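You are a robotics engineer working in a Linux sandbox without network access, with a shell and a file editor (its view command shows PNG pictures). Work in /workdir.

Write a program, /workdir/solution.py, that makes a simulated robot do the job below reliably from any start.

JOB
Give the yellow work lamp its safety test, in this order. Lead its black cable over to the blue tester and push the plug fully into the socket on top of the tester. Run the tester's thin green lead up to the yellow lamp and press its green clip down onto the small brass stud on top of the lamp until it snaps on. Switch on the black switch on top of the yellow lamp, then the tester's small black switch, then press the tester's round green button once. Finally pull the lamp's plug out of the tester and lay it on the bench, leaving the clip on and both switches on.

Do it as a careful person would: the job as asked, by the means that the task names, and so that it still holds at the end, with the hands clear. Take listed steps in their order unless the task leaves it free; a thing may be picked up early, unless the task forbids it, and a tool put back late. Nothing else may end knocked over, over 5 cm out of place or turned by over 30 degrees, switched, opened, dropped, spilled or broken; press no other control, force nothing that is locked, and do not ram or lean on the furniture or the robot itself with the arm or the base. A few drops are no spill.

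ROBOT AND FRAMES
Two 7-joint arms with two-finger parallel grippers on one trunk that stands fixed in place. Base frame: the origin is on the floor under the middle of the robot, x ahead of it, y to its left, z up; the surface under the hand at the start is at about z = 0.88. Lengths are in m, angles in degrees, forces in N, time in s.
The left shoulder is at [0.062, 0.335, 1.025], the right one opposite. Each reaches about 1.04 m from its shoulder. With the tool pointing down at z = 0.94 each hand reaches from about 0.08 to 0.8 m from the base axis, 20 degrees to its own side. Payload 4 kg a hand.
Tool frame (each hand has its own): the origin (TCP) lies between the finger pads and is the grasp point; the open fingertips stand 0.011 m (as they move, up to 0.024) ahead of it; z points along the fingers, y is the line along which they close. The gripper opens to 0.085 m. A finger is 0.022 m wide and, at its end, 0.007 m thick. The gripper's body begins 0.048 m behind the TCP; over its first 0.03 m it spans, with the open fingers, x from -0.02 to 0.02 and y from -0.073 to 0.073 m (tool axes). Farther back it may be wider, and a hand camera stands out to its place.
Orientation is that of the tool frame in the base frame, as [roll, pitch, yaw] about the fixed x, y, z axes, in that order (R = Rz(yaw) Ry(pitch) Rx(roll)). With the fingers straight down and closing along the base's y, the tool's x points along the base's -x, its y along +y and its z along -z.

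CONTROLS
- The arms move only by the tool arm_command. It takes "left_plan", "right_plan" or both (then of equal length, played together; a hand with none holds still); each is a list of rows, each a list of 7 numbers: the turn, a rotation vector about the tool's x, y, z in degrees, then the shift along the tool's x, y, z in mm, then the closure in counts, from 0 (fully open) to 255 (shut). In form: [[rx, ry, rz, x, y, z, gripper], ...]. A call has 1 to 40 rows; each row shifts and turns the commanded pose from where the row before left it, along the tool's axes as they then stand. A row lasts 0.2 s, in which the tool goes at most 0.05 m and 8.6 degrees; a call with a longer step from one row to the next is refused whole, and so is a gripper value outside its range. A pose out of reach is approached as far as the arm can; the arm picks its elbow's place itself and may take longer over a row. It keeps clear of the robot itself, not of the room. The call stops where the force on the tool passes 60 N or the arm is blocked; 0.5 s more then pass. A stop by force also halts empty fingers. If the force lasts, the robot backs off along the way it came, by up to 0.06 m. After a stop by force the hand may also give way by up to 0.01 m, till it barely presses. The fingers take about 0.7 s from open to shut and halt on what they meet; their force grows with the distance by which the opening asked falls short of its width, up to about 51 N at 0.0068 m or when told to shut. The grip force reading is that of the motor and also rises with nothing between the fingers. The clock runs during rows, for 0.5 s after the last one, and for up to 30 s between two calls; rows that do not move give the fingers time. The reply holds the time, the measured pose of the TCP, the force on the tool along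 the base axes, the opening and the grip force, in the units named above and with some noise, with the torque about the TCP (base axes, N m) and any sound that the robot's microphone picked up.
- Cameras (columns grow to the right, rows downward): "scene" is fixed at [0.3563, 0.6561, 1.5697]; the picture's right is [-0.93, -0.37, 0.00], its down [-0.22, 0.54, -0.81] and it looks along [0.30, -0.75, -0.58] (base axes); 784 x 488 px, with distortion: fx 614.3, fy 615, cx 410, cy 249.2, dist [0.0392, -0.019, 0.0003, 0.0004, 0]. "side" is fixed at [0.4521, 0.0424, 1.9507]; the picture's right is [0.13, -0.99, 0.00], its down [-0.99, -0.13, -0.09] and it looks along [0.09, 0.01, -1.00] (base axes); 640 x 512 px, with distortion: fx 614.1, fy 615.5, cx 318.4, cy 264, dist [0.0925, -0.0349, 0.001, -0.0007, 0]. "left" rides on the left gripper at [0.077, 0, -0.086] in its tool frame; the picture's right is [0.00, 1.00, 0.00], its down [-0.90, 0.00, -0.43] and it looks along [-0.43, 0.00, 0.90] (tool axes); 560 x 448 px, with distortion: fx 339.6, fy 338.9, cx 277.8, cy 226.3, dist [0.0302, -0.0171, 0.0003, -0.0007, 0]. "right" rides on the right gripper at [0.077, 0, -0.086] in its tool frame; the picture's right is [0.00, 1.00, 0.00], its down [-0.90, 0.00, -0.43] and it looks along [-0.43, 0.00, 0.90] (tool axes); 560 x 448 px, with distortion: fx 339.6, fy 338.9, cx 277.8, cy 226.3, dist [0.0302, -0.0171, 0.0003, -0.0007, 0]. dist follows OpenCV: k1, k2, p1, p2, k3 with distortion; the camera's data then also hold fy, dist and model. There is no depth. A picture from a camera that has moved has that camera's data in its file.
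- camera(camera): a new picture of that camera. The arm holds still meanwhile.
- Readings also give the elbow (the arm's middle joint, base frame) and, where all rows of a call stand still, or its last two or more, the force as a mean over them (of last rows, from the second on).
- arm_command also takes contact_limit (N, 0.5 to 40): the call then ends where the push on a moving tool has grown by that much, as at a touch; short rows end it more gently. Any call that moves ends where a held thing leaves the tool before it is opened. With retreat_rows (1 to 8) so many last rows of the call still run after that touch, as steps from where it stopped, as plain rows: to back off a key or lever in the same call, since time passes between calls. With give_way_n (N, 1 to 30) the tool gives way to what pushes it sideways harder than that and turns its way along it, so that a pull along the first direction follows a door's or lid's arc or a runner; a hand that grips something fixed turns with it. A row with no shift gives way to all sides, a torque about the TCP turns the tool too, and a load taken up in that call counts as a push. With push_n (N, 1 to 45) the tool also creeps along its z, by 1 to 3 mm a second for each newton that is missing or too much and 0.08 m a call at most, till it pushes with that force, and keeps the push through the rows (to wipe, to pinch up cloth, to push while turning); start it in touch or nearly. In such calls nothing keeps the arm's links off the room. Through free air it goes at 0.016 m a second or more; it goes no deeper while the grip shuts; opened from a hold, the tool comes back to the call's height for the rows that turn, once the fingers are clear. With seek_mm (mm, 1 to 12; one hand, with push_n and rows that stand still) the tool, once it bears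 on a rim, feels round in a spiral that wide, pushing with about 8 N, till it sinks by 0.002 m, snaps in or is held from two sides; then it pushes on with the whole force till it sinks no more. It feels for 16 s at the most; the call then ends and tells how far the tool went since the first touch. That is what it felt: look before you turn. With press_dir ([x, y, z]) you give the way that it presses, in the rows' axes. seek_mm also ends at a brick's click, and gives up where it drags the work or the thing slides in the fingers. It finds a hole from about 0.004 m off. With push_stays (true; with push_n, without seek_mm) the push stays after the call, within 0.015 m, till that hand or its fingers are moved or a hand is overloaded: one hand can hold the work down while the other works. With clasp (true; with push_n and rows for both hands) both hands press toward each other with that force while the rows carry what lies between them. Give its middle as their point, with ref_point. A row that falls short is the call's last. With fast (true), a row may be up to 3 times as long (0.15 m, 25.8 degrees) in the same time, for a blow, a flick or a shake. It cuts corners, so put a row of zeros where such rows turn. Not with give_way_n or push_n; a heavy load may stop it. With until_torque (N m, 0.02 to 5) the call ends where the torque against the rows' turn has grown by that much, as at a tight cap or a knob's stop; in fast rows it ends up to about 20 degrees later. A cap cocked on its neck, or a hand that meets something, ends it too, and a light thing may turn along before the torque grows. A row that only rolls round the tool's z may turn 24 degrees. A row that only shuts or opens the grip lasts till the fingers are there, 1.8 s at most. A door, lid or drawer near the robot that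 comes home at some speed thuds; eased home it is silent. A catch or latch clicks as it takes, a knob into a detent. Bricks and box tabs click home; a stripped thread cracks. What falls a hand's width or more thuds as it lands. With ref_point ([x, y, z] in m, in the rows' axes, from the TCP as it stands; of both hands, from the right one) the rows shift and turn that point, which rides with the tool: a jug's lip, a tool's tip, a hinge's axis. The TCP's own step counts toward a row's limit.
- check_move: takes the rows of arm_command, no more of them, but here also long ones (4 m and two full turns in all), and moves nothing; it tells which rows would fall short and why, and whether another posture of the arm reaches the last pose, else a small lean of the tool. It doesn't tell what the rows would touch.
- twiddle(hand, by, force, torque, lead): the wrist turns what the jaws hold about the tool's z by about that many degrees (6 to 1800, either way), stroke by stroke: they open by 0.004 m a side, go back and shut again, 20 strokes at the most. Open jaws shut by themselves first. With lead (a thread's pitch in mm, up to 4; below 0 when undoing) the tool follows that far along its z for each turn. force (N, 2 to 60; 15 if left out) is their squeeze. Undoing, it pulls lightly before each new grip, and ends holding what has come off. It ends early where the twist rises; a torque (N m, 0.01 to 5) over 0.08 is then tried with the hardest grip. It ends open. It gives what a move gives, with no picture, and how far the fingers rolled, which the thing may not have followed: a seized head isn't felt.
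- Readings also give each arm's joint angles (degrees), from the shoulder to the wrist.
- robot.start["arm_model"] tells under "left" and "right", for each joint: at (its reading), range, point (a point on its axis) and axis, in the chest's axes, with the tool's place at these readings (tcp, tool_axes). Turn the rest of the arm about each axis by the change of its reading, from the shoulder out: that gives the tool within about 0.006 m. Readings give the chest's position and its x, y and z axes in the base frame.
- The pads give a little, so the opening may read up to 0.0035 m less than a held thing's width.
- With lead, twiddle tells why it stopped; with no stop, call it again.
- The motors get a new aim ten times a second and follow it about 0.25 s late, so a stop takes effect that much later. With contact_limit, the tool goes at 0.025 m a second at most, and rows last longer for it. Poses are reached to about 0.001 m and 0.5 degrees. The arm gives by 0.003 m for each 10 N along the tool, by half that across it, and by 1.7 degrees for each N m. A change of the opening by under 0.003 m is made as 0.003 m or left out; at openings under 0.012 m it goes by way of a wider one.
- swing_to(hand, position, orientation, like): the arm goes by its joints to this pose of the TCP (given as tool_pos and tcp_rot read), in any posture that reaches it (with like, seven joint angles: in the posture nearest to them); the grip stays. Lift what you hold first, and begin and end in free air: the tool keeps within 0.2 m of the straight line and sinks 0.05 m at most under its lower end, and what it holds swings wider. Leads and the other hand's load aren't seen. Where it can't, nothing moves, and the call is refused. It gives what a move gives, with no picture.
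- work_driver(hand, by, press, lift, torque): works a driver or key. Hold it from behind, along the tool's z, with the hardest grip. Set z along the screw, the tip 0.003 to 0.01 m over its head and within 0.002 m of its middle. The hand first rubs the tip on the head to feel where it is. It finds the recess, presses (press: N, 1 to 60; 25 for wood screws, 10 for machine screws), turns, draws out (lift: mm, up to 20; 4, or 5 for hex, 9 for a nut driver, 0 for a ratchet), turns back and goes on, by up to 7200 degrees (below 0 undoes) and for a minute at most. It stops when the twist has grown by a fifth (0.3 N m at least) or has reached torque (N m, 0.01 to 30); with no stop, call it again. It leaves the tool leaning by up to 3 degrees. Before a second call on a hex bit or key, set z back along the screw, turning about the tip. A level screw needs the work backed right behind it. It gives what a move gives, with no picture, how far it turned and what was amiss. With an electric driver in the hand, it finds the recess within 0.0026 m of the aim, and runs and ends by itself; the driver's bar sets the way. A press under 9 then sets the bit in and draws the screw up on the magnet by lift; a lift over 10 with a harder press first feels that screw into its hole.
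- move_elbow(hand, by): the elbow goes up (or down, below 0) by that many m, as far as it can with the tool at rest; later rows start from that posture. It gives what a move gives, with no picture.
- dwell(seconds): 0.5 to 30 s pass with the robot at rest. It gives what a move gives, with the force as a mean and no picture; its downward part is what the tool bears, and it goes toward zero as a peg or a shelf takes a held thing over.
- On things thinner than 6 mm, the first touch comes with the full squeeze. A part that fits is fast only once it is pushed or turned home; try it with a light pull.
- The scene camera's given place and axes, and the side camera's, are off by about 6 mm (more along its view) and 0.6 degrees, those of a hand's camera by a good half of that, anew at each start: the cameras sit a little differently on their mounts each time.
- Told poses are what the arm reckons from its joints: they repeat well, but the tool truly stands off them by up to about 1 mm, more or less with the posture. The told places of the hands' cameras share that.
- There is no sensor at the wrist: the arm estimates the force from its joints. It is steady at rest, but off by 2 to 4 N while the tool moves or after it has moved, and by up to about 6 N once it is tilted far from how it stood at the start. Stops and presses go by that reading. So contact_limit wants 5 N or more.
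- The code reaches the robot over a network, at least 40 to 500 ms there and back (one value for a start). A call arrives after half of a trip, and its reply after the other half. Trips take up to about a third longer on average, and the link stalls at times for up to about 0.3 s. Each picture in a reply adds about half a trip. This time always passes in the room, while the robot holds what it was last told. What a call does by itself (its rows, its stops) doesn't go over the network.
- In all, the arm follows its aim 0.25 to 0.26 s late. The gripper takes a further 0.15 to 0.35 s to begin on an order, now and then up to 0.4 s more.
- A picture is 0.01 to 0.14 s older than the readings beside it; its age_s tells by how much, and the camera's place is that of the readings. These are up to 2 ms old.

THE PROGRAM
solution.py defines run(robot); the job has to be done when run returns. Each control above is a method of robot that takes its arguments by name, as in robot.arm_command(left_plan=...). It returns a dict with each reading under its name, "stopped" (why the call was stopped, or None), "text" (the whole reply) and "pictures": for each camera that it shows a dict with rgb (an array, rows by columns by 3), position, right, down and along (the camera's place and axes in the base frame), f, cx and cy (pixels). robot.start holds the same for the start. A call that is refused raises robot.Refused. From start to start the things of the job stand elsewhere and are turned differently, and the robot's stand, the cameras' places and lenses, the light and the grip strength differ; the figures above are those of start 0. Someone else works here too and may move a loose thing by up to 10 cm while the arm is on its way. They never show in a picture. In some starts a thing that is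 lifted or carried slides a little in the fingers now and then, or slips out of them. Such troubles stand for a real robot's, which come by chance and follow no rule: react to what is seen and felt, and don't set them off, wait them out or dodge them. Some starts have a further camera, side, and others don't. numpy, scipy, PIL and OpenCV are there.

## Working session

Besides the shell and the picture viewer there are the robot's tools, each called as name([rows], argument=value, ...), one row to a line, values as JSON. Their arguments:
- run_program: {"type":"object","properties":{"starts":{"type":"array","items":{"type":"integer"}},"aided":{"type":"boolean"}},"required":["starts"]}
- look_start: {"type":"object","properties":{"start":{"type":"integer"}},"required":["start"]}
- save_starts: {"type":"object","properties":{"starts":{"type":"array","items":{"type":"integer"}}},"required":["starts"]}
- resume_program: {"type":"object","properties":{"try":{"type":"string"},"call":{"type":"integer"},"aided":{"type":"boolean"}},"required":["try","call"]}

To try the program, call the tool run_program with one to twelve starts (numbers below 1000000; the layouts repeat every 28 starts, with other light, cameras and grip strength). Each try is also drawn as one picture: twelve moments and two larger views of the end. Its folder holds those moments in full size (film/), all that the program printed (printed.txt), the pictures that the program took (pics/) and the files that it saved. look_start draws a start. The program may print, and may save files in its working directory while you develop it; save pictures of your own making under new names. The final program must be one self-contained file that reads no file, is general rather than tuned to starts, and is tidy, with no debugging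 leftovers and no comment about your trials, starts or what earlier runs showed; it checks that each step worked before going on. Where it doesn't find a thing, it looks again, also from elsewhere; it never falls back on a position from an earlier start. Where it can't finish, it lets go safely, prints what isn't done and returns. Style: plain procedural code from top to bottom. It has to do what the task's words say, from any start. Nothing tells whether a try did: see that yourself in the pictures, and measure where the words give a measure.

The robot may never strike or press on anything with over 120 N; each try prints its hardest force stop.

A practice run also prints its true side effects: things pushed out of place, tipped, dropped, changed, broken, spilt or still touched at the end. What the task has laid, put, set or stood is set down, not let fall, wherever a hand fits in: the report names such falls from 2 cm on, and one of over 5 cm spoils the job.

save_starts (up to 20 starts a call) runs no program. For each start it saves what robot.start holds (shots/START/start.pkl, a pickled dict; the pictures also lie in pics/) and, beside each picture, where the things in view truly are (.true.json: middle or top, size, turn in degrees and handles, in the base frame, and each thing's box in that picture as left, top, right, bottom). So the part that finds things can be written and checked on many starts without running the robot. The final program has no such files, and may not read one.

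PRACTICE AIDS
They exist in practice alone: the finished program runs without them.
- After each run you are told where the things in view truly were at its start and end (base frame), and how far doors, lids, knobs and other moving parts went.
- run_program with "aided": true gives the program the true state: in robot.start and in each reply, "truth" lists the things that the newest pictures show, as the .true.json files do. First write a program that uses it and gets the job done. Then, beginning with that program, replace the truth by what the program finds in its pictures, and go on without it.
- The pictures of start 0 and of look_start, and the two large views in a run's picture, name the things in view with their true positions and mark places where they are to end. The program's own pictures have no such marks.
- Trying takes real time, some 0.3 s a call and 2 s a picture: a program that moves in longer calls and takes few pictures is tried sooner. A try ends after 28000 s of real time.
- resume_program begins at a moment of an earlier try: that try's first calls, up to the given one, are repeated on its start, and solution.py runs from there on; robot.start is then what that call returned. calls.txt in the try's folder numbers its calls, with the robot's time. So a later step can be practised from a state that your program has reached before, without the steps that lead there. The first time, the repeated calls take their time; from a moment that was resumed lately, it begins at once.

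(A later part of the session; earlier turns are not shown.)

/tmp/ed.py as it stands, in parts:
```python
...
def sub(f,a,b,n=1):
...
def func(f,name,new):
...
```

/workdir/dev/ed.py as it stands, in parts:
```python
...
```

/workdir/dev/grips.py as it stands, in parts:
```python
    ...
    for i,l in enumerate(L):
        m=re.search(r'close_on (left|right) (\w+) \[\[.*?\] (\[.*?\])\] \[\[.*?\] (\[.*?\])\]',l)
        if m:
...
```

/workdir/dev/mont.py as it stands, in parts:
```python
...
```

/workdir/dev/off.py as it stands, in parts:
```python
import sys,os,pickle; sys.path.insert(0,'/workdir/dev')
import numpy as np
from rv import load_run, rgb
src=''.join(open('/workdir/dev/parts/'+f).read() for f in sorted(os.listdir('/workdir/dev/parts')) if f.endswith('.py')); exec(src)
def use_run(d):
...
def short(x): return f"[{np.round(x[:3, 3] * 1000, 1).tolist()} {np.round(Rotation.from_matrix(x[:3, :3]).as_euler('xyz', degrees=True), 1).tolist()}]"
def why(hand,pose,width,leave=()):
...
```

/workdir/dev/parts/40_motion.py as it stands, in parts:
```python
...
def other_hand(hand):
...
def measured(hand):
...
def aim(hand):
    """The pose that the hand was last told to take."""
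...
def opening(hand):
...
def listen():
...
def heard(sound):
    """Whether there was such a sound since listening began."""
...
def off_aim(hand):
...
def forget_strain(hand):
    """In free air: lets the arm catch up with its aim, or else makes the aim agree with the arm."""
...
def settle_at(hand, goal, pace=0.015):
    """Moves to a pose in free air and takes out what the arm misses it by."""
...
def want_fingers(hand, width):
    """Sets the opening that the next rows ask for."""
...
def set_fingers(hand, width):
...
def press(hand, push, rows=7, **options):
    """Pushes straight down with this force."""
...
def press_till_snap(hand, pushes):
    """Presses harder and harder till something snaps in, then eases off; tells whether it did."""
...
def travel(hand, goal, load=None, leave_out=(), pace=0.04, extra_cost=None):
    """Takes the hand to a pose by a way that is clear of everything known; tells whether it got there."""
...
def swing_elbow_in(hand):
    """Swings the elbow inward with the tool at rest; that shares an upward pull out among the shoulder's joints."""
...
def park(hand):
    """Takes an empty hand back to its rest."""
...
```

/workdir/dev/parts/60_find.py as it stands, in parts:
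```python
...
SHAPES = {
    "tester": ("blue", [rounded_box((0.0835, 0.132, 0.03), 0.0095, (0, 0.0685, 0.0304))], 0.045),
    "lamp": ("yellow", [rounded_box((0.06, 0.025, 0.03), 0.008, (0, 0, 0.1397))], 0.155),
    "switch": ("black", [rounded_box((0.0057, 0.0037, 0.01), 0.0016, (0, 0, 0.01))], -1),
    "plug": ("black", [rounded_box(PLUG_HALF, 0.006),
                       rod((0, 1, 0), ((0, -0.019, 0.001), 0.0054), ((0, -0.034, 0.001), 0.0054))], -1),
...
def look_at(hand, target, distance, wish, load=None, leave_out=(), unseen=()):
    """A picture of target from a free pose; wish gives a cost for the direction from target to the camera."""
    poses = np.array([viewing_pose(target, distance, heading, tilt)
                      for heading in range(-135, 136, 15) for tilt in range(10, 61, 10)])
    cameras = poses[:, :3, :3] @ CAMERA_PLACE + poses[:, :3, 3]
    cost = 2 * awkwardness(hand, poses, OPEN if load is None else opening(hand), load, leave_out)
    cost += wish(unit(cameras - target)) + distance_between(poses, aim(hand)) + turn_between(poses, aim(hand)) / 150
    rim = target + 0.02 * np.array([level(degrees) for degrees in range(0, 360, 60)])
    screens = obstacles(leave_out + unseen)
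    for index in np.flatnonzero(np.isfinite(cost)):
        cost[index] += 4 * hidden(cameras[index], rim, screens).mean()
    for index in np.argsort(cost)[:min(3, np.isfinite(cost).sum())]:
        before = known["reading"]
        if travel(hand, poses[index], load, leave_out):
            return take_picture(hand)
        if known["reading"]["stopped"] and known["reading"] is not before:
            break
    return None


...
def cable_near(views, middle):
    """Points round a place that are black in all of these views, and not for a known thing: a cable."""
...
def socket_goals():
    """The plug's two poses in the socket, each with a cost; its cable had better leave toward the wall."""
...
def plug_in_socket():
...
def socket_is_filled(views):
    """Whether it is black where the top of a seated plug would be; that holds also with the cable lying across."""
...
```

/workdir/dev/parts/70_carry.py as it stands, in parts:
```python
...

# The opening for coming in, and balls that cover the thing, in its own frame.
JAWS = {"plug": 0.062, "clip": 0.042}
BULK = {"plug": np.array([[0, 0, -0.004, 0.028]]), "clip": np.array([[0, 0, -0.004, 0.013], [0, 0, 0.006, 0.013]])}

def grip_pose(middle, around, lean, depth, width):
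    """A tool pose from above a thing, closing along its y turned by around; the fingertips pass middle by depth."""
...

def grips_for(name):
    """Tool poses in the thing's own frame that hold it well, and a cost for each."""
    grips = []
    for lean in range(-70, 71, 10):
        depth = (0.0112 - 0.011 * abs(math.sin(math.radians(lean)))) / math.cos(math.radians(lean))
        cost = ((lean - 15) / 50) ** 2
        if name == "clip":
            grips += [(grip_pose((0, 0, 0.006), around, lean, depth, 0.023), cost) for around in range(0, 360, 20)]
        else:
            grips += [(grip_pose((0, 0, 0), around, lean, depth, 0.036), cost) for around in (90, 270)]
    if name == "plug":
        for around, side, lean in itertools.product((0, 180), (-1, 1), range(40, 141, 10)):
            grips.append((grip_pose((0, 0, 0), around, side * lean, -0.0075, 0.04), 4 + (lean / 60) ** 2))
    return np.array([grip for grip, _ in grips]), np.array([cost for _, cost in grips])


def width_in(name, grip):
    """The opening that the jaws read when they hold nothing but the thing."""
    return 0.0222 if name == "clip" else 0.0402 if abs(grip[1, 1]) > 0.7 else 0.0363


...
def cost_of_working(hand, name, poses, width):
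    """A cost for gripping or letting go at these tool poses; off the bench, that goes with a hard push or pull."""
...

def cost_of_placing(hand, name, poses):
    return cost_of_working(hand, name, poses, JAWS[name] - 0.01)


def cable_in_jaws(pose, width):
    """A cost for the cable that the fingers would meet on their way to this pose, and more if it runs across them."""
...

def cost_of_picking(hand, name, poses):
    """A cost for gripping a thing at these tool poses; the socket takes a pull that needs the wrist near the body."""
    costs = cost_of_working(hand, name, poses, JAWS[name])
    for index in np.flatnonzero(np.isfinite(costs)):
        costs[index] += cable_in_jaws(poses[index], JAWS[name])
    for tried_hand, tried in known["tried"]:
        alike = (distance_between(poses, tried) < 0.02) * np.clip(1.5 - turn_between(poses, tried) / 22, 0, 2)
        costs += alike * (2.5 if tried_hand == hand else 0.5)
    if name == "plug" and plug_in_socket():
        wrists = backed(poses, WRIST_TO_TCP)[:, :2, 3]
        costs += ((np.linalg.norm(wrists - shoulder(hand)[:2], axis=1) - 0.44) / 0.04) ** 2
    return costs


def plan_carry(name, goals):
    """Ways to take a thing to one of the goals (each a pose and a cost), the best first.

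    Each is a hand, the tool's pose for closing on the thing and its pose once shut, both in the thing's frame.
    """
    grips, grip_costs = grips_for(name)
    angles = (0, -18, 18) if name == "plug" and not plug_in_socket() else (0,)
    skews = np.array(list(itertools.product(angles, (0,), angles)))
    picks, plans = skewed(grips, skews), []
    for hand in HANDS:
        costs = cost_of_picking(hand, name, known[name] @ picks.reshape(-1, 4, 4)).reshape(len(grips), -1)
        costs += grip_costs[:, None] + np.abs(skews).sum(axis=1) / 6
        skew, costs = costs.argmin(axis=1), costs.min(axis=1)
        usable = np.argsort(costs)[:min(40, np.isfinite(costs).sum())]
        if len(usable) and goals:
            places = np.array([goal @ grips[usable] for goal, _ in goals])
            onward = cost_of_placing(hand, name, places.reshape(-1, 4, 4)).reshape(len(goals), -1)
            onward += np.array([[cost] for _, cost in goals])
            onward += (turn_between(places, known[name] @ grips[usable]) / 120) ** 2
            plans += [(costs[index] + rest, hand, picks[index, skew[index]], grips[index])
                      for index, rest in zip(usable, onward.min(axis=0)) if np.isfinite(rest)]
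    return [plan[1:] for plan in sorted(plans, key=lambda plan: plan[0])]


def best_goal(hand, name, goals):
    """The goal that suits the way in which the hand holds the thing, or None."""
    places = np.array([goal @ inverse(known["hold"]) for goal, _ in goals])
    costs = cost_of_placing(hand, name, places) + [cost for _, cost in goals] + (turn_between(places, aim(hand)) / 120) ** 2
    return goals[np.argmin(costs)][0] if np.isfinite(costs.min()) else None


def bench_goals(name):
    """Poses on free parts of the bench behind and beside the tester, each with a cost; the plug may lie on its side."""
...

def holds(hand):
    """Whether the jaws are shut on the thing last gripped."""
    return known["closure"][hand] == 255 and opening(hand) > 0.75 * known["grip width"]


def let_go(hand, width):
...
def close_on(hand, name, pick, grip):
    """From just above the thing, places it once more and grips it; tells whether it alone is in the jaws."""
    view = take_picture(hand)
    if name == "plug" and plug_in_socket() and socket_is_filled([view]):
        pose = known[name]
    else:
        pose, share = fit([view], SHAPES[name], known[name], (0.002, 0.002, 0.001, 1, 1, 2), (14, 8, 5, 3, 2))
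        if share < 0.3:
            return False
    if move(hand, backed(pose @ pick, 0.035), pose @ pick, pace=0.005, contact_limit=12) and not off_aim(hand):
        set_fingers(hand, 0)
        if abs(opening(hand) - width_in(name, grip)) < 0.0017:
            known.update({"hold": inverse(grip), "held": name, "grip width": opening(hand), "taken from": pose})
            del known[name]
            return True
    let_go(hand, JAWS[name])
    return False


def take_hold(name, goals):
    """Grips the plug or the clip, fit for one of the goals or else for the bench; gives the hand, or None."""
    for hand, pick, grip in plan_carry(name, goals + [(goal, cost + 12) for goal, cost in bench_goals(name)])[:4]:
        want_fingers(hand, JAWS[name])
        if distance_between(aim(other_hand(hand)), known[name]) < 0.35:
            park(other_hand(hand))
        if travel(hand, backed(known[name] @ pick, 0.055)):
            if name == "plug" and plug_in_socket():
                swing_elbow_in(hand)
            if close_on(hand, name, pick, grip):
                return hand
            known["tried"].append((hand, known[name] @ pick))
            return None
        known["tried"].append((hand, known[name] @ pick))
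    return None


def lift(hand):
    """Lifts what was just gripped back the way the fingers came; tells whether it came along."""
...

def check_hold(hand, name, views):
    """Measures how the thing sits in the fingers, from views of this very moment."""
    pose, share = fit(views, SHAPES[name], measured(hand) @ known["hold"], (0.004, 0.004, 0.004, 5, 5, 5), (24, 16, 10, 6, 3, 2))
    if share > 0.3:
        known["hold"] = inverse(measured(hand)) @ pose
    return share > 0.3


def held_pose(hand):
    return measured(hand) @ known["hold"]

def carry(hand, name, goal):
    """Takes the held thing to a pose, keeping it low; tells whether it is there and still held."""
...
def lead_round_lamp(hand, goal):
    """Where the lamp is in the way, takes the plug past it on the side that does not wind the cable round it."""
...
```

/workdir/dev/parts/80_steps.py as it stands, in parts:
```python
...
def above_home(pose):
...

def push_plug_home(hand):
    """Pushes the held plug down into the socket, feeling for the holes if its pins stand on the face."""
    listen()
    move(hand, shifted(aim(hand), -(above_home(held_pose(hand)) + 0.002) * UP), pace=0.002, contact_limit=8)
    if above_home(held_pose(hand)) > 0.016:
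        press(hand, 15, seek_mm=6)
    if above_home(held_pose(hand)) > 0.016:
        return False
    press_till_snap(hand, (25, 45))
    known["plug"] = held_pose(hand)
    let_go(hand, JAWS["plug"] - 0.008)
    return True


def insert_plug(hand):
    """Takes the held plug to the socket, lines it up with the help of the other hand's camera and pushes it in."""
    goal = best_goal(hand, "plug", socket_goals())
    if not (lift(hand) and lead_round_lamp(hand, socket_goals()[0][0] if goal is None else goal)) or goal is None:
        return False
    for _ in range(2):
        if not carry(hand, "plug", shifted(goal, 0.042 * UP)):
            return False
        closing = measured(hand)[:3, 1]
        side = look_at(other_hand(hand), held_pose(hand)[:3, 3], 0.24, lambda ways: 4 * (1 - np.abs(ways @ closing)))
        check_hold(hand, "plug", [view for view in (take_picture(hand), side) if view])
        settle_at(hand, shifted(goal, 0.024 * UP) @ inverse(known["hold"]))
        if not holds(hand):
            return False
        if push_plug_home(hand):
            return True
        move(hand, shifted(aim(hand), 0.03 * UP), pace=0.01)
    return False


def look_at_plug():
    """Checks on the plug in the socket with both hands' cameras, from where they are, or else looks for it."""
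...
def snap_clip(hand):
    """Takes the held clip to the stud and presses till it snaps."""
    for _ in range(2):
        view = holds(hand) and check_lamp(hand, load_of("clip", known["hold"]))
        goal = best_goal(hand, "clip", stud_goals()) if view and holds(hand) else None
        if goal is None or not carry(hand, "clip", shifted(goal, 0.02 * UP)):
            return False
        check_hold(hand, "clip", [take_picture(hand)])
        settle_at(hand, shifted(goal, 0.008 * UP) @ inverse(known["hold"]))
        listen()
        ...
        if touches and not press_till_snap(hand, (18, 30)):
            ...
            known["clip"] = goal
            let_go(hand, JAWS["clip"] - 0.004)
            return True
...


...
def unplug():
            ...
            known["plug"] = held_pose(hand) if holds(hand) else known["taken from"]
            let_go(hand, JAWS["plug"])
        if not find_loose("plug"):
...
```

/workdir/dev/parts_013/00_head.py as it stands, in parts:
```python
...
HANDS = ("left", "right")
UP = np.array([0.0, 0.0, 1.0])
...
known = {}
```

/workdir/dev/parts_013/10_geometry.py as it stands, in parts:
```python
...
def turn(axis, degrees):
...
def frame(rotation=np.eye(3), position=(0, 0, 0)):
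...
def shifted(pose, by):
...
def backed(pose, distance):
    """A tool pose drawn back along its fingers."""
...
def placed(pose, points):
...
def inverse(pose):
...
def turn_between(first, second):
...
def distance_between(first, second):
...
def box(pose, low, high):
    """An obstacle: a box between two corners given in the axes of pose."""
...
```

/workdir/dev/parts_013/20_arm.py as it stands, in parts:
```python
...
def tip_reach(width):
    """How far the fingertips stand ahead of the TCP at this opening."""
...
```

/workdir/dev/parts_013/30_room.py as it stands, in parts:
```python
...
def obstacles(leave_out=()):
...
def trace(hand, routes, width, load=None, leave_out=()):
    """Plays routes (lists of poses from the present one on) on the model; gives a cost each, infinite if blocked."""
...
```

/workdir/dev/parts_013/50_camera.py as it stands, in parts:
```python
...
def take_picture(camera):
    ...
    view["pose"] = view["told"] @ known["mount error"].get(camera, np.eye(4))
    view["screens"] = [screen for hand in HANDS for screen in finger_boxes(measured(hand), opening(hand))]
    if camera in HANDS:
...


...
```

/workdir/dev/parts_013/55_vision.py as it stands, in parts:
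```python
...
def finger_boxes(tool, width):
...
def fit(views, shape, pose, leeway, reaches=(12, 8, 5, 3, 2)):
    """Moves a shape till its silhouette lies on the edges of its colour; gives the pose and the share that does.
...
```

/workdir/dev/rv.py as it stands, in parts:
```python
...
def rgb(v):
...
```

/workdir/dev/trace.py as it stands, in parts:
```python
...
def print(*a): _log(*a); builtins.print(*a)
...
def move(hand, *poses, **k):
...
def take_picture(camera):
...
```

```bash
cd /workdir; grep -n "pose_in\|pic .*plug" runs/016_start7/trace.txt | sed 's/  */ /g; s/lamp \[[^]]*\] y[-0-9.]* t0 //; s/clip .*//' | cut -c1-150 | sed -n '12,75p'
```

```text
102: 103.2 pose_in (v48,v51) plug [0.635, -0.145, 0.96] -> ([[651.3, -146.0, 931.7] [56.9, 4.3, 99.3]],0.322)
107: 109.0 #53 pic left plug [0.522, -0.131, 0.967] y2.0 t110 
111: 112.3 #56 pic left plug [0.522, -0.131, 0.967] y2.0 t110 
120: 125.8 #61 pic left plug [0.522, -0.131, 0.967] y2.0 t110 
123: 128.7 #63 pic left plug [0.522, -0.131, 0.967] y2.0 t110 
125: 128.7 pose_in (v61,v63) plug [0.27, 0.095, 0.989] -> ([[271.8, 97.0, 977.4] [-0.4, 70.8, -0.7]],0.261)
126: 128.7 pose_in (v61,v63) plug [0.43, -0.025, 0.911] -> ([[490.7, -47.5, 865.7] [-139.8, -2.6, 97.7]],0.362)
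130: 132.8 #65 pic left plug [0.522, -0.131, 0.967] y2.0 t110 
133: 135.4 #67 pic left plug [0.522, -0.131, 0.967] y2.0 t110 
135: 135.4 pose_in (v65,v67) plug [0.53, 0.55, 0.898] -> ([[551.8, 562.4, 887.2] [150.8, -8.5, -15.7]],0.671)
144: 140.7 #69 pic left plug [0.522, -0.131, 0.967] y2.0 t110 
149: 146.3 #72 pic left plug [0.522, -0.131, 0.967] y2.0 t110 lamp [0.55, 0.272, 0.967] y169.0 t0
151: 146.3 pose_in (v69,v72) plug [0.535, 0.655, 0.898] -> ([[529.4, 663.1, 876.3] [-119.6, -13.1, -94.2]],0.240)
152: 146.3 pose_in (v69,v72) plug [0.545, 0.6, 0.989] -> ([[552.9, 597.0, 998.3] [37.8, 7.2, 52.3]],0.185)
157: 153.5 #74 pic left plug [0.522, -0.131, 0.967] y2.0 t110 
161: 161.2 #77 pic left plug [0.522, -0.131, 0.967] y2.0 t110 
163: 161.2 pose_in (v74,v77) plug [0.745, 0.285, 0.898] -> ([[730.1, 302.7, 883.1] [137.3, 12.3, 48.0]],0.354)
167: 166.2 #79 pic left plug [0.522, -0.131, 0.967] y2.0 t110 
170: 170.1 #81 pic left plug [0.522, -0.131, 0.967] y2.0 t110 
172: 170.1 pose_in (v79,v81) plug [0.445, 0.005, 0.898] -> ([[452.4, 7.8, 901.8] [-54.7, 10.0, -85.0]],0.617)
173: 170.1 pose_in (v79,v81) plug [0.37, 0.15, 0.96] -> ([[340.9, 124.8, 988.9] [2.0, 1.4, 166.9]],0.392)
177: 174.2 #83 pic left plug [0.522, -0.131, 0.967] y2.0 t110 
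180: 176.7 #85 pic left plug [0.522, -0.131, 0.967] y2.0 t110 
182: 176.7 pose_in (v83,v85) plug [0.42, 0.29, 0.96] -> ([[435.6, 283.1, 972.7] [-83.0, -0.3, -101.5]],0.780)
192: 182.2 #87 pic left plug [0.522, -0.131, 0.967] y2.0 t110 
199: 184.7 #89 pic left plug [0.522, -0.131, 0.967] y2.0 t110 
202: 188.5 #91 pic left plug [0.522, -0.131, 0.967] y2.0 t110 
204: 188.5 pose_in (v89,v91) plug [0.27, 0.255, 0.898] -> ([[269.3, 241.4, 886.5] [-117.9, 16.1, -98.8]],0.287)
205: 188.5 pose_in (v89,v91) plug [0.305, 0.285, 0.96] -> ([[297.0, 272.7, 947.9] [-70.2, 5.9, 94.8]],0.172)
210: 194.4 #93 pic left plug [0.522, -0.131, 0.967] y2.0 t110 
215: 203.0 #97 pic left plug [0.522, -0.131, 0.967] y2.0 t110 
217: 203.0 pose_in (v93,v97) plug [0.745, 0.285, 0.898] -> ([[729.2, 299.8, 885.3] [138.8, 14.4, 50.6]],0.363)
221: 208.1 #99 pic left plug [0.522, -0.131, 0.967] y2.0 t110 
225: 211.3 #101 pic left plug [0.522, -0.131, 0.967] y2.0 t110 
227: 211.3 pose_in (v99,v101) plug [0.445, 0.005, 0.898] -> ([[453.4, 8.0, 900.6] [-54.6, 9.1, -85.0]],0.611)
228: 211.3 pose_in (v99,v101) plug [0.375, 0.15, 0.96] -> ([[344.4, 129.3, 986.4] [-2.9, -2.3, 173.1]],0.426)
232: 215.2 #103 pic left plug [0.522, -0.131, 0.967] y2.0 t110 
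235: 217.8 #105 pic left plug [0.522, -0.131, 0.967] y2.0 t110 
237: 217.8 pose_in (v103,v105) plug [0.42, 0.29, 0.96] -> ([[435.7, 284.2, 973.0] [-82.5, -7.1, -107.2]],0.800)
251: 234.8 #110 pic right plug [0.522, -0.131, 0.967] y2.0 t110 
260: 243.9 #113 pic left plug [0.522, -0.131, 0.967] y2.0 t110 
265: 248.5 #116 pic left plug [0.522, -0.131, 0.967] y2.0 t110 
267: 248.5 pose_in (v113,v116) plug [0.49, 0.25, 0.911] -> ([[488.8, 253.8, 889.9] [100.5, 1.0, -100.2]],0.455)
268: 248.5 pose_in (v113,v116) plug [0.305, 0.275, 0.96] -> ([[287.8, 270.2, 949.6] [44.5, -78.2, -48.0]],0.280)
274: 255.8 #119 pic left plug [0.522, -0.131, 0.967] y2.0 t110 
277: 258.4 #121 pic left plug [0.522, -0.131, 0.967] y2.0 t110 
279: 258.4 pose_in (v119,v121) plug [0.77, 0.3, 0.911] -> ([[772.1, 324.2, 882.5] [167.1, 0.4, 123.7]],0.119)
280: 258.4 pose_in (v119,v121) plug [0.775, 0.245, 0.989] -> ([[778.7, 253.5, 988.1] [-12.6, 4.3, -68.0]],0.131)
284: 263.9 #123 pic left plug [0.522, -0.131, 0.967] y2.0 t110 
287: 266.8 #125 pic left plug [0.522, -0.131, 0.967] y2.0 t110 
289: 266.8 pose_in (v123,v125) plug [0.445, 0.005, 0.898] -> ([[453.4, 8.2, 901.2] [-55.3, 9.9, -84.9]],0.648)
300: 273.2 #128 pic left plug [0.522, -0.131, 0.967] y2.0 t110 
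307: 275.7 #130 pic left plug [0.522, -0.131, 0.967] y2.0 t110 
311: 279.4 #132 pic left plug [0.522, -0.131, 0.967] y2.0 t110 
313: 279.4 pose_in (v130,v132) plug [0.475, 0.015, 0.96] -> ([[473.2, 22.6, 937.1] [53.4, -11.3, 158.1]],0.301)
314: 279.4 pose_in (v130,v132) plug [0.495, 0.105, 0.96] -> ([[492.1, 103.8, 970.7] [-10.7, 4.8, 158.8]],0.221)
319: 285.9 #134 pic left plug [0.522, -0.131, 0.967] y2.0 t110 
323: 290.6 #137 pic left plug [0.522, -0.131, 0.967] y2.0 t110 
325: 290.6 pose_in (v134,v137) plug [0.77, 0.305, 0.911] -> ([[765.1, 306.6, 920.6] [68.4, 3.4, -132.9]],0.410)
326: 290.6 pose_in (v134,v137) plug [0.775, 0.245, 0.989] -> ([[778.1, 261.1, 986.9] [-11.5, 4.9, -57.1]],0.175)
330: 296.4 #139 pic left plug [0.522, -0.131, 0.967] y2.0 t110 
333: 299.1 #141 pic left plug [0.522, -0.131, 0.967] y2.0 t110 
335: 299.1 pose_in (v139,v141) plug [0.445, 0.005, 0.898] -> ([[455.9, 4.5, 900.4] [117.7, -8.3, -98.3]],0.610)
336: 299.1 pose_in (v139,v141) plug [0.37, 0.15, 0.96] -> ([[343.7, 125.4, 987.4] [1.4, -1.6, 81.0]],0.435)
```

```bash
cd /workdir; python3 dev/rv.py runs/016_start7 /tmp/a.png 48 51 79 81 83 85
```

```text
(no output)
```

View /tmp/a.png

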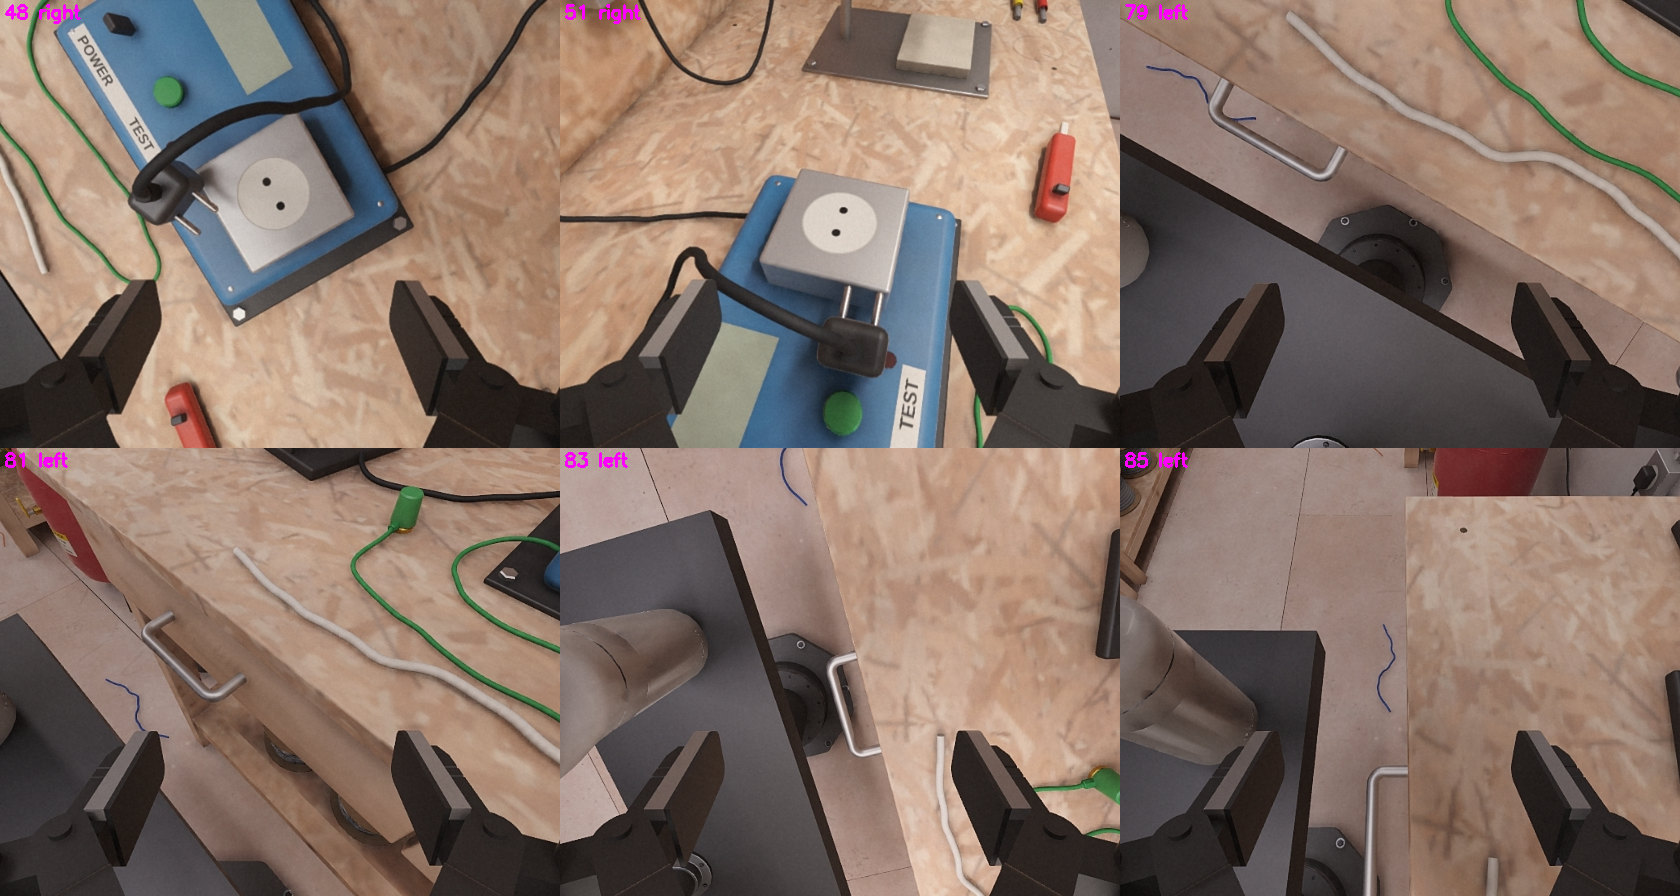

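```bash
cd /workdir; cp -r dev/parts dev/parts_016; cat > /tmp/e1.py <<'E'
import sys; sys.path.insert(0,'/workdir/dev')
from ed import *
F='70_carry'
sub(F,'''# The opening for coming in, and balls that cover the thing, in its own frame.
JAWS = {"plug": 0.062, "clip": 0.042}
''','''# The openings that the jaws read on the plug's sides, ends and neck and on the clip, and what they open by beyond.
SIDES, ENDS, NECK, BARREL = 0.0363, 0.0402, 0.0102, 0.0222
SPARE = 0.022

# Balls that cover a thing, in its own frame.
''')
func(F,'grips_for','''
def depth_for(lean):
    """How far leaning fingertips may pass a thing's middle and still keep off what is under it."""
    return (0.0112 - 0.011 * abs(math.sin(math.radians(lean)))) / math.cos(math.radians(lean))


def grips_for(name):
    """For each width that a thing may be held by: tool poses in its own frame, each with a cost."""
    leans = range(-70, 71, 10)
    if name == "clip":
        return {BARREL: [(grip_pose((0, 0, 0.006), around, lean, depth_for(lean), BARREL), ((lean - 15) / 50) ** 2)
                         for around in range(0, 360, 20) for lean in leans]}
    grips = {SIDES: [(grip_pose((0, along, 0), around, lean, depth_for(lean), SIDES),
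                      ((lean - 15) / 50) ** 2 + 150 * abs(along))
                     for along in (0, -0.011, 0.009) for around in (90, 270) for lean in leans],
             ENDS: [(grip_pose((0, 0, 0), around, side * lean, -0.0075, ENDS), 4 + (lean / 60) ** 2)
                    for around in (0, 180) for side in (-1, 1) for lean in range(40, 141, 10)]}
    if not plug_in_socket():
        grips[NECK] = [(frame(turn((0, 1, 0), roll), (0, -0.035, 0.001)) @ grip_pose((0, 0, 0), around, lean, 0.006, NECK),
                        6 + (lean / 40) ** 2)
                       for roll in range(0, 360, 15) for around, side in ((90, 1), (270, -1))
                       for lean in side * np.array([0, 20, 40])]
    return grips
''')
func(F,'width_in','')
func(F,'skewed','')
func(F,'cost_of_placing','''
def cost_of_placing(hand, name, goals, grips, width, start):
    """A cost for taking each grip from its start pose to each of the goals, which are poses with their own costs."""
    places = np.array([goal @ grips for goal, _ in goals])
    costs = cost_of_working(hand, name, places.reshape(-1, 4, 4), width + SPARE / 2).reshape(len(goals), -1)
    return costs + [[cost] for _, cost in goals] + (turn_between(places, start) / 120) ** 2
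''')
sub(F,'def cost_of_picking(hand, name, poses):','def cost_of_picking(hand, name, poses, width):')
sub(F,'cost_of_working(hand, name, poses, JAWS[name])\n','cost_of_working(hand, name, poses, width + SPARE)\n')
sub(F,'cable_in_jaws(poses[index], JAWS[name])','cable_in_jaws(poses[index], width + SPARE)')
func(F,'plan_carry','''
def plan_carry(name, goals):
    """Ways to take a thing to one of the goals or else to a better place on the bench, the best first.

    Each is a hand, the tool's pose in the thing's frame and the width held. The neck is only good for the bench.
    """
    plans, on_bench = [], [(goal, cost + 12) for goal, cost in bench_goals(name)]
    for hand, (width, choices) in itertools.product(HANDS, grips_for(name).items()):
        grips, ends = np.array([grip for grip, _ in choices]), on_bench + goals * (width != NECK)
        costs = cost_of_picking(hand, name, known[name] @ grips, width) + [cost for _, cost in choices]
        usable = np.argsort(costs)[:min(24, np.isfinite(costs).sum())]
        if len(usable) and ends:
            onward = cost_of_placing(hand, name, ends, grips[usable], width, known[name] @ grips[usable]).min(axis=0)
            plans += [(costs[index] + rest, hand, grips[index], width) for index, rest in zip(usable, onward)]
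    return [plan[1:] for plan in sorted(plans, key=lambda plan: plan[0]) if np.isfinite(plan[0])]
''')
func(F,'best_goal','''
def best_goal(hand, name, goals):
    """The goal that suits the way in which the hand holds the thing, or None."""
    costs = cost_of_placing(hand, name, goals, inverse(known["hold"])[None], known["grip width"], aim(hand))
    return goals[np.argmin(costs)][0] if np.isfinite(costs.min()) else None
''')
func(F,'holds','''
def holds(hand):
    """Whether the jaws are shut on the thing last gripped."""
    return known["closure"][hand] == 255 and opening(hand) > 0.6 * known["grip width"]
''')
func(F,'let_go','''
def let_go(hand, spare=SPARE):
    """Opens the fingers and draws them back."""
    set_fingers(hand, max(opening(hand), known["grip width"]) + spare)
    forget_strain(hand)
    move(hand, backed(aim(hand), 0.02), shifted(backed(aim(hand), 0.045), 0.015 * UP), pace=0.015)
''')
func(F,'close_on','''
def close_on(hand, name, grip, width):
    """From just above the thing, places it once more and grips it; tells whether it alone is in the jaws."""
    view = take_picture(hand)
    if name == "plug" and plug_in_socket() and socket_is_filled([view]):
        pose = known[name]
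    else:
        pose, share = fit([view], SHAPES[name], known[name], (0.002, 0.002, 0.001, 1, 1, 2), (14, 8, 5, 3, 2))
        if share < 0.3:
            return False
    known["grip width"] = width
    if not move(hand, backed(pose @ grip, 0.035), pose @ grip, pace=0.005, contact_limit=12) or off_aim(hand):
        let_go(hand, 0.0)
        return False
    set_fingers(hand, 0)
    if abs(opening(hand) - width) > (0.003 if width == NECK else 0.0017):
        let_go(hand)
        return False
    known.update({"hold": inverse(grip), "held": name, "taken from": pose})
    del known[name]
    return True
''')
func(F,'take_hold','''
def take_hold(name, goals):
    """Grips the plug or the clip, fit for one of the goals or else for the bench; gives the hand, or None."""
    for hand, grip, width in plan_carry(name, goals)[:4]:
        pose = known[name] @ grip
        want_fingers(hand, width + SPARE)
        if distance_between(aim(other_hand(hand)), pose) < 0.35:
            park(other_hand(hand))
        arrived = travel(hand, backed(pose, 0.055))
        if arrived and name == "plug" and plug_in_socket():
            swing_elbow_in(hand)
        if arrived and close_on(hand, name, grip, width):
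            return hand
        known["tried"].append((hand, pose))
        if arrived:
            break
    return None
''')
func(F,'check_hold','''
def check_hold(hand, name, views):
    """Measures how the thing sits in the fingers, from views of this very moment; it can only slide along the pads."""
    colour, parts, floor = SHAPES[name]
    shape, tool = (colour, [placed(known["hold"], part) for part in parts], floor), measured(hand)
    pose, share = fit(views, shape, tool, (0.001, 0.0003, 0.001, 0.3, 1.5, 0.3), (10, 6, 3, 2))
    slid, slid_share = fit(views, shape, tool, (0.004, 0.0005, 0.004, 0.5, 4, 0.5), (30, 20, 12, 6, 3, 2))
    if max(share, slid_share) > 0.3:
        known["hold"] = inverse(tool) @ (slid if slid_share > share + 0.15 else pose) @ known["hold"]
''')
sub(F,'    let_go(hand, JAWS[name])\n','    let_go(hand)\n')
F='80_steps'
func(F,'push_plug_home','''
def push_plug_home(hand):
    """Pushes the held plug down into the socket, feeling for the holes if its pins stand on the face."""
    listen()
    move(hand, shifted(aim(hand), -(above_home(held_pose(hand)) + 0.002) * UP), pace=0.002, contact_limit=8)
    if above_home(held_pose(hand)) > 0.0135:
        press(hand, 15, seek_mm=6)
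    press(hand, 25)
    if above_home(held_pose(hand)) > 0.0115 and not heard("snap"):
        return False
    press_till_snap(hand, (45,))
    known["plug"] = held_pose(hand)
    let_go(hand, 0.016)
    return True
''')
func(F,'insert_plug','''
def insert_plug(hand):
    """Takes the held plug to the socket, lines it up with the help of the other hand's camera and pushes it in."""
    goal = best_goal(hand, "plug", socket_goals()) if known["grip width"] != NECK else None
    if not (lift(hand) and lead_round_lamp(hand, socket_goals()[0][0] if goal is None else goal)) or goal is None:
        return False
    for aside in (0.0, 0.0, 0.004, -0.004):
        if not carry(hand, "plug", shifted(goal, 0.042 * UP)):
            return False
        closing = measured(hand)[:3, 1]
        side = look_at(other_hand(hand), held_pose(hand)[:3, 3], 0.24, lambda ways: 4 * (1 - np.abs(ways @ closing)))
        check_hold(hand, "plug", [view for view in (take_picture(hand), side) if view])
        above = shifted(goal, 0.024 * UP + aside * np.cross(closing, UP))
        settle_at(hand, above @ inverse(known["hold"]))
        if not holds(hand):
            return False
        if push_plug_home(hand):
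            return True
        move(hand, shifted(aim(hand), 0.03 * UP), pace=0.01)
    return False
''')
sub(F,'let_go(hand, JAWS["clip"] - 0.004)','let_go(hand, 0.016)')
sub(F,'let_go(hand, JAWS["plug"])','let_go(hand)')
# occlusion by the hands
F='55_vision'
func(F,'finger_boxes','''
def hand_boxes(hand, camera):
    """Boxes round the parts of a hand that can hide things from a camera."""
    tip, half = tip_reach(opening(hand)), opening(hand) / 2
    parts = [((-0.0125, half - 0.0012, tip - 0.04), (0.0125, half + 0.009, tip + 0.0015)),
             ((-0.02, half - 0.001, -0.06), (0.02, half + 0.035, tip - 0.034))]
    boxes = [box(measured(hand) @ frame(turn(UP, side)), low, high) for side in (0, 180) for low, high in parts]
    if camera != hand:
        boxes += [box(measured(hand), (-0.045, -0.06, -0.3), (0.045, 0.06, -0.055)),
                  box(measured(hand), (0.0, -0.035, -0.13), (0.105, 0.035, -0.08))]
    return boxes
''')
sub('50_camera','finger_boxes(measured(hand), opening(hand))]','hand_boxes(hand, camera)]')
F='60_find'
sub(F,'''    screens = obstacles(leave_out + unseen)
''','''    screens = obstacles(leave_out + unseen) + hand_boxes(other_hand(hand), hand)[-2:]
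''')
E
python3 /tmp/e1.py; grep -n "JAWS\|finger_boxes\|width_in" dev/parts/*.py
cat > /tmp/t6.py <<'E'
exec(open('/workdir/dev/off.py').read().replace("exec(src)","exec(src.replace('return [plan[1:] for plan in sorted','return [plan for plan in sorted'))"))
import time,re
def P(s):
    n=[float(x) for x in re.findall(r'-?[\d.]+',s)]
    return frame(Rotation.from_euler('xyz',n[3:],degrees=True).as_matrix(),np.array(n[:3])/1000)
for s in (15,20,1,8,4,7):
    d=f'/workdir/runs/016_start{s}'; V=use_run(d); T=open(d+'/trace.txt').read()
    known['lamp']=P(re.search(r'\(25,16,12\.\.7\) -> \((\[\[.*?\]\])',T).group(1)); known.pop('clip',None)
    m=[m for m in re.finditer(r'pose_in \(v(\d+),v(\d+)\) plug .*? -> \((\[\[.*?\]\]),([\d.]+)',T) if float(m.group(4))>0.6][0]
    known['plug']=P(m.group(3)); known['cable']=cable_near([rgb(V[int(m.group(i))]) for i in (1,2)],known['plug'][:3,3])
    print(s, short(known['plug']), len(known['cable']))
    t=time.time(); Q=plan_carry('plug',socket_goals()); print(len(Q),round(time.time()-t,1))
    for c,h,g,w in Q[:3]: print('   ',round(c,1),h,w,short(known['plug']@g),short(g),round(cable_in_jaws(known['plug']@g,w+SPARE),1),why(h,known['plug']@g,w+SPARE,('plug',)))
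E
python3 /tmp/t6.py
```

```text
15 [[795.2, 186.2, 911.3] [-3.4, -1.2, -39.9]] 1155
2 0.1
    39.4 left 0.0102 [[766.3, 166.1, 929.7] [-148.8, -3.4, -130.0]] [[-9.0, -35.0, 16.5] [-150.0, 0.0, -90.0]] 17.2 wrist 0.616 q [4, 46, 0, 66, -28, 46, 140] room 0.002 lamp head ball 24
    39.5 left 0.0102 [[769.6, 163.5, 931.5] [163.8, 3.4, 50.0]] [[-4.6, -35.0, 18.3] [165.0, 0.0, 90.0]] 17.5 wrist 0.690 q [8, 56, 0, 40, -12, 72, -56] room 0.021 lamp head ball 10
20 [[735.0, 133.2, 900.9] [2.5, 73.3, -142.3]] 572
17 0.3
    31.4 right 0.0102 [[706.9, 156.5, 916.5] [151.7, 0.7, 125.3]] [[-12.7, -35.0, 13.7] [-135.0, 0.0, -90.0]] 9.5 wrist 0.684 q [37, 57, 0, 44, 2, 50, 87] room 0.005 lamp yoke ball 25
    32.9 left 0.0102 [[703.8, 161.7, 915.5] [-150.0, -18.2, -64.5]] [[-11.9, -41.1, 12.9] [133.2, -14.0, 104.4]] 10.3 wrist 0.521 q [18, 36, 0, 92, 27, 20, 18] room 0.004 bench ball 0
    32.9 right 0.0102 [[703.8, 161.7, 915.5] [150.0, 18.2, 115.5]] [[-11.9, -41.1, 12.9] [-133.2, 14.0, -75.6]] 10.3 wrist 0.703 q [47, 63, 0, 35, 30, 61, 64] room 0.004 bench ball 14
1 [[925.1, 36.8, 911.6] [2.2, -1.7, -175.4]] 398
16 0.2
    16.8 left 0.0402 [[903.3, 35.8, 931.0] [176.7, -48.3, 7.1]] [[22.4, -0.0, 18.8] [180.0, -50.0, 180.0]] 6.9 wrist 0.693 q [26, 64, 0, 39, 36, 38, -53] room 0.031 bench ball 11
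    17.3 left 0.0402 [[903.3, 35.8, 931.0] [-176.7, 48.3, -172.9]] [[22.4, 0.0, 18.8] [180.0, 50.0, 0.0]] 6.9 wrist 0.693 q [26, 64, 0, 39, 36, 38, 127] room 0.023 tester ball 24
    20.3 left 0.0402 [[900.3, 35.4, 926.9] [175.8, -58.2, 8.2]] [[25.3, -0.0, 14.6] [180.0, -60.0, 180.0]] 7.8 wrist 0.659 q [28, 62, 0, 53, 69, 28, -87] room 0.017 tester ball 25
8 [[879.4, 126.7, 911.5] [15.8, -2.1, 178.2]] 495
6 0.2
    20.2 left 0.0402 [[861.6, 133.3, 933.7] [160.3, -36.2, 10.7]] [[18.8, -0.0, 22.4] [180.0, -40.0, 180.0]] 11.0 wrist 0.641 q [11, 52, 0, 59, -11, 29, -8] room 0.026 bench ball 11
    37.8 left 0.0102 [[868.1, 164.5, 915.6] [137.2, 15.8, 88.8]] [[12.7, -35.0, 13.7] [135.0, -0.0, -90.0]] 17.6 wrist 0.615 q [9, 52, -1, 67, -18, 18, -89] room 0.003 bench ball 14
    38.0 left 0.0102 [[872.5, 170.7, 915.6] [-147.6, -33.1, -102.2]] [[8.4, -41.1, 15.6] [-148.4, -17.2, 79.7]] 18.3 wrist 0.687 q [-1, 63, 0, 41, -45, 55, 114] room 0.006 bench ball 0
4 [[753.6, 47.6, 911.2] [-1.0, 0.0, 172.7]] 1064
14 0.3
    8.2 right 0.0363 [[752.2, 36.7, 923.9] [180.0, -41.0, 82.7]] [[0.0, 10.8, 12.8] [-180.0, -40.0, -90.0]] 4.7 wrist 0.704 q [14, 64, 0, 36, -41, 69, 81] room 0.022 tester's outlet ball 9
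    8.7 right 0.0363 [[751.1, 27.8, 923.7] [180.0, -41.0, 82.7]] [[0.0, 19.8, 12.8] [-180.0, -40.0, -90.0]] 3.7 wrist 0.700 q [13, 63, 0, 38, -41, 68, 82] room 0.018 tester's outlet ball 9
    9.2 right 0.0363 [[752.2, 36.7, 923.9] [-180.0, 41.0, -97.3]] [[0.0, 10.8, 12.8] [180.0, 40.0, 90.0]] 4.7 wrist 0.704 q [14, 64, 0, 36, -41, 69, -99] room 0.020 tester's outlet ball 20
7 [[822.3, 161.2, 912.3] [0.2, -1.0, -116.5]] 246
37 0.6
    9.1 left 0.0363 [[812.7, 166.2, 925.1] [178.7, -40.2, -25.7]] [[-0.0, -10.8, 12.8] [180.0, -40.0, 90.0]] 1.1 wrist 0.592 q [7, 47, 0, 73, -31, 26, 43] room 0.011 free outlet ball 24
    9.1 left 0.0363 [[815.4, 164.9, 925.8] [-178.8, 30.2, 154.1]] [[-0.0, -7.8, 13.5] [-180.0, 30.0, -90.0]] 0.1 wrist 0.643 q [8, 51, 0, 57, -14, 44, -154] room 0.022 free outlet ball 21
    9.7 left 0.0363 [[820.8, 162.2, 925.1] [178.7, -40.2, -25.7]] [[-0.0, -1.8, 12.8] [180.0, -40.0, 90.0]] 0.0 wrist 0.600 q [7, 48, 0, 70, -29, 27, 41] room 0.002 free outlet ball 24
```

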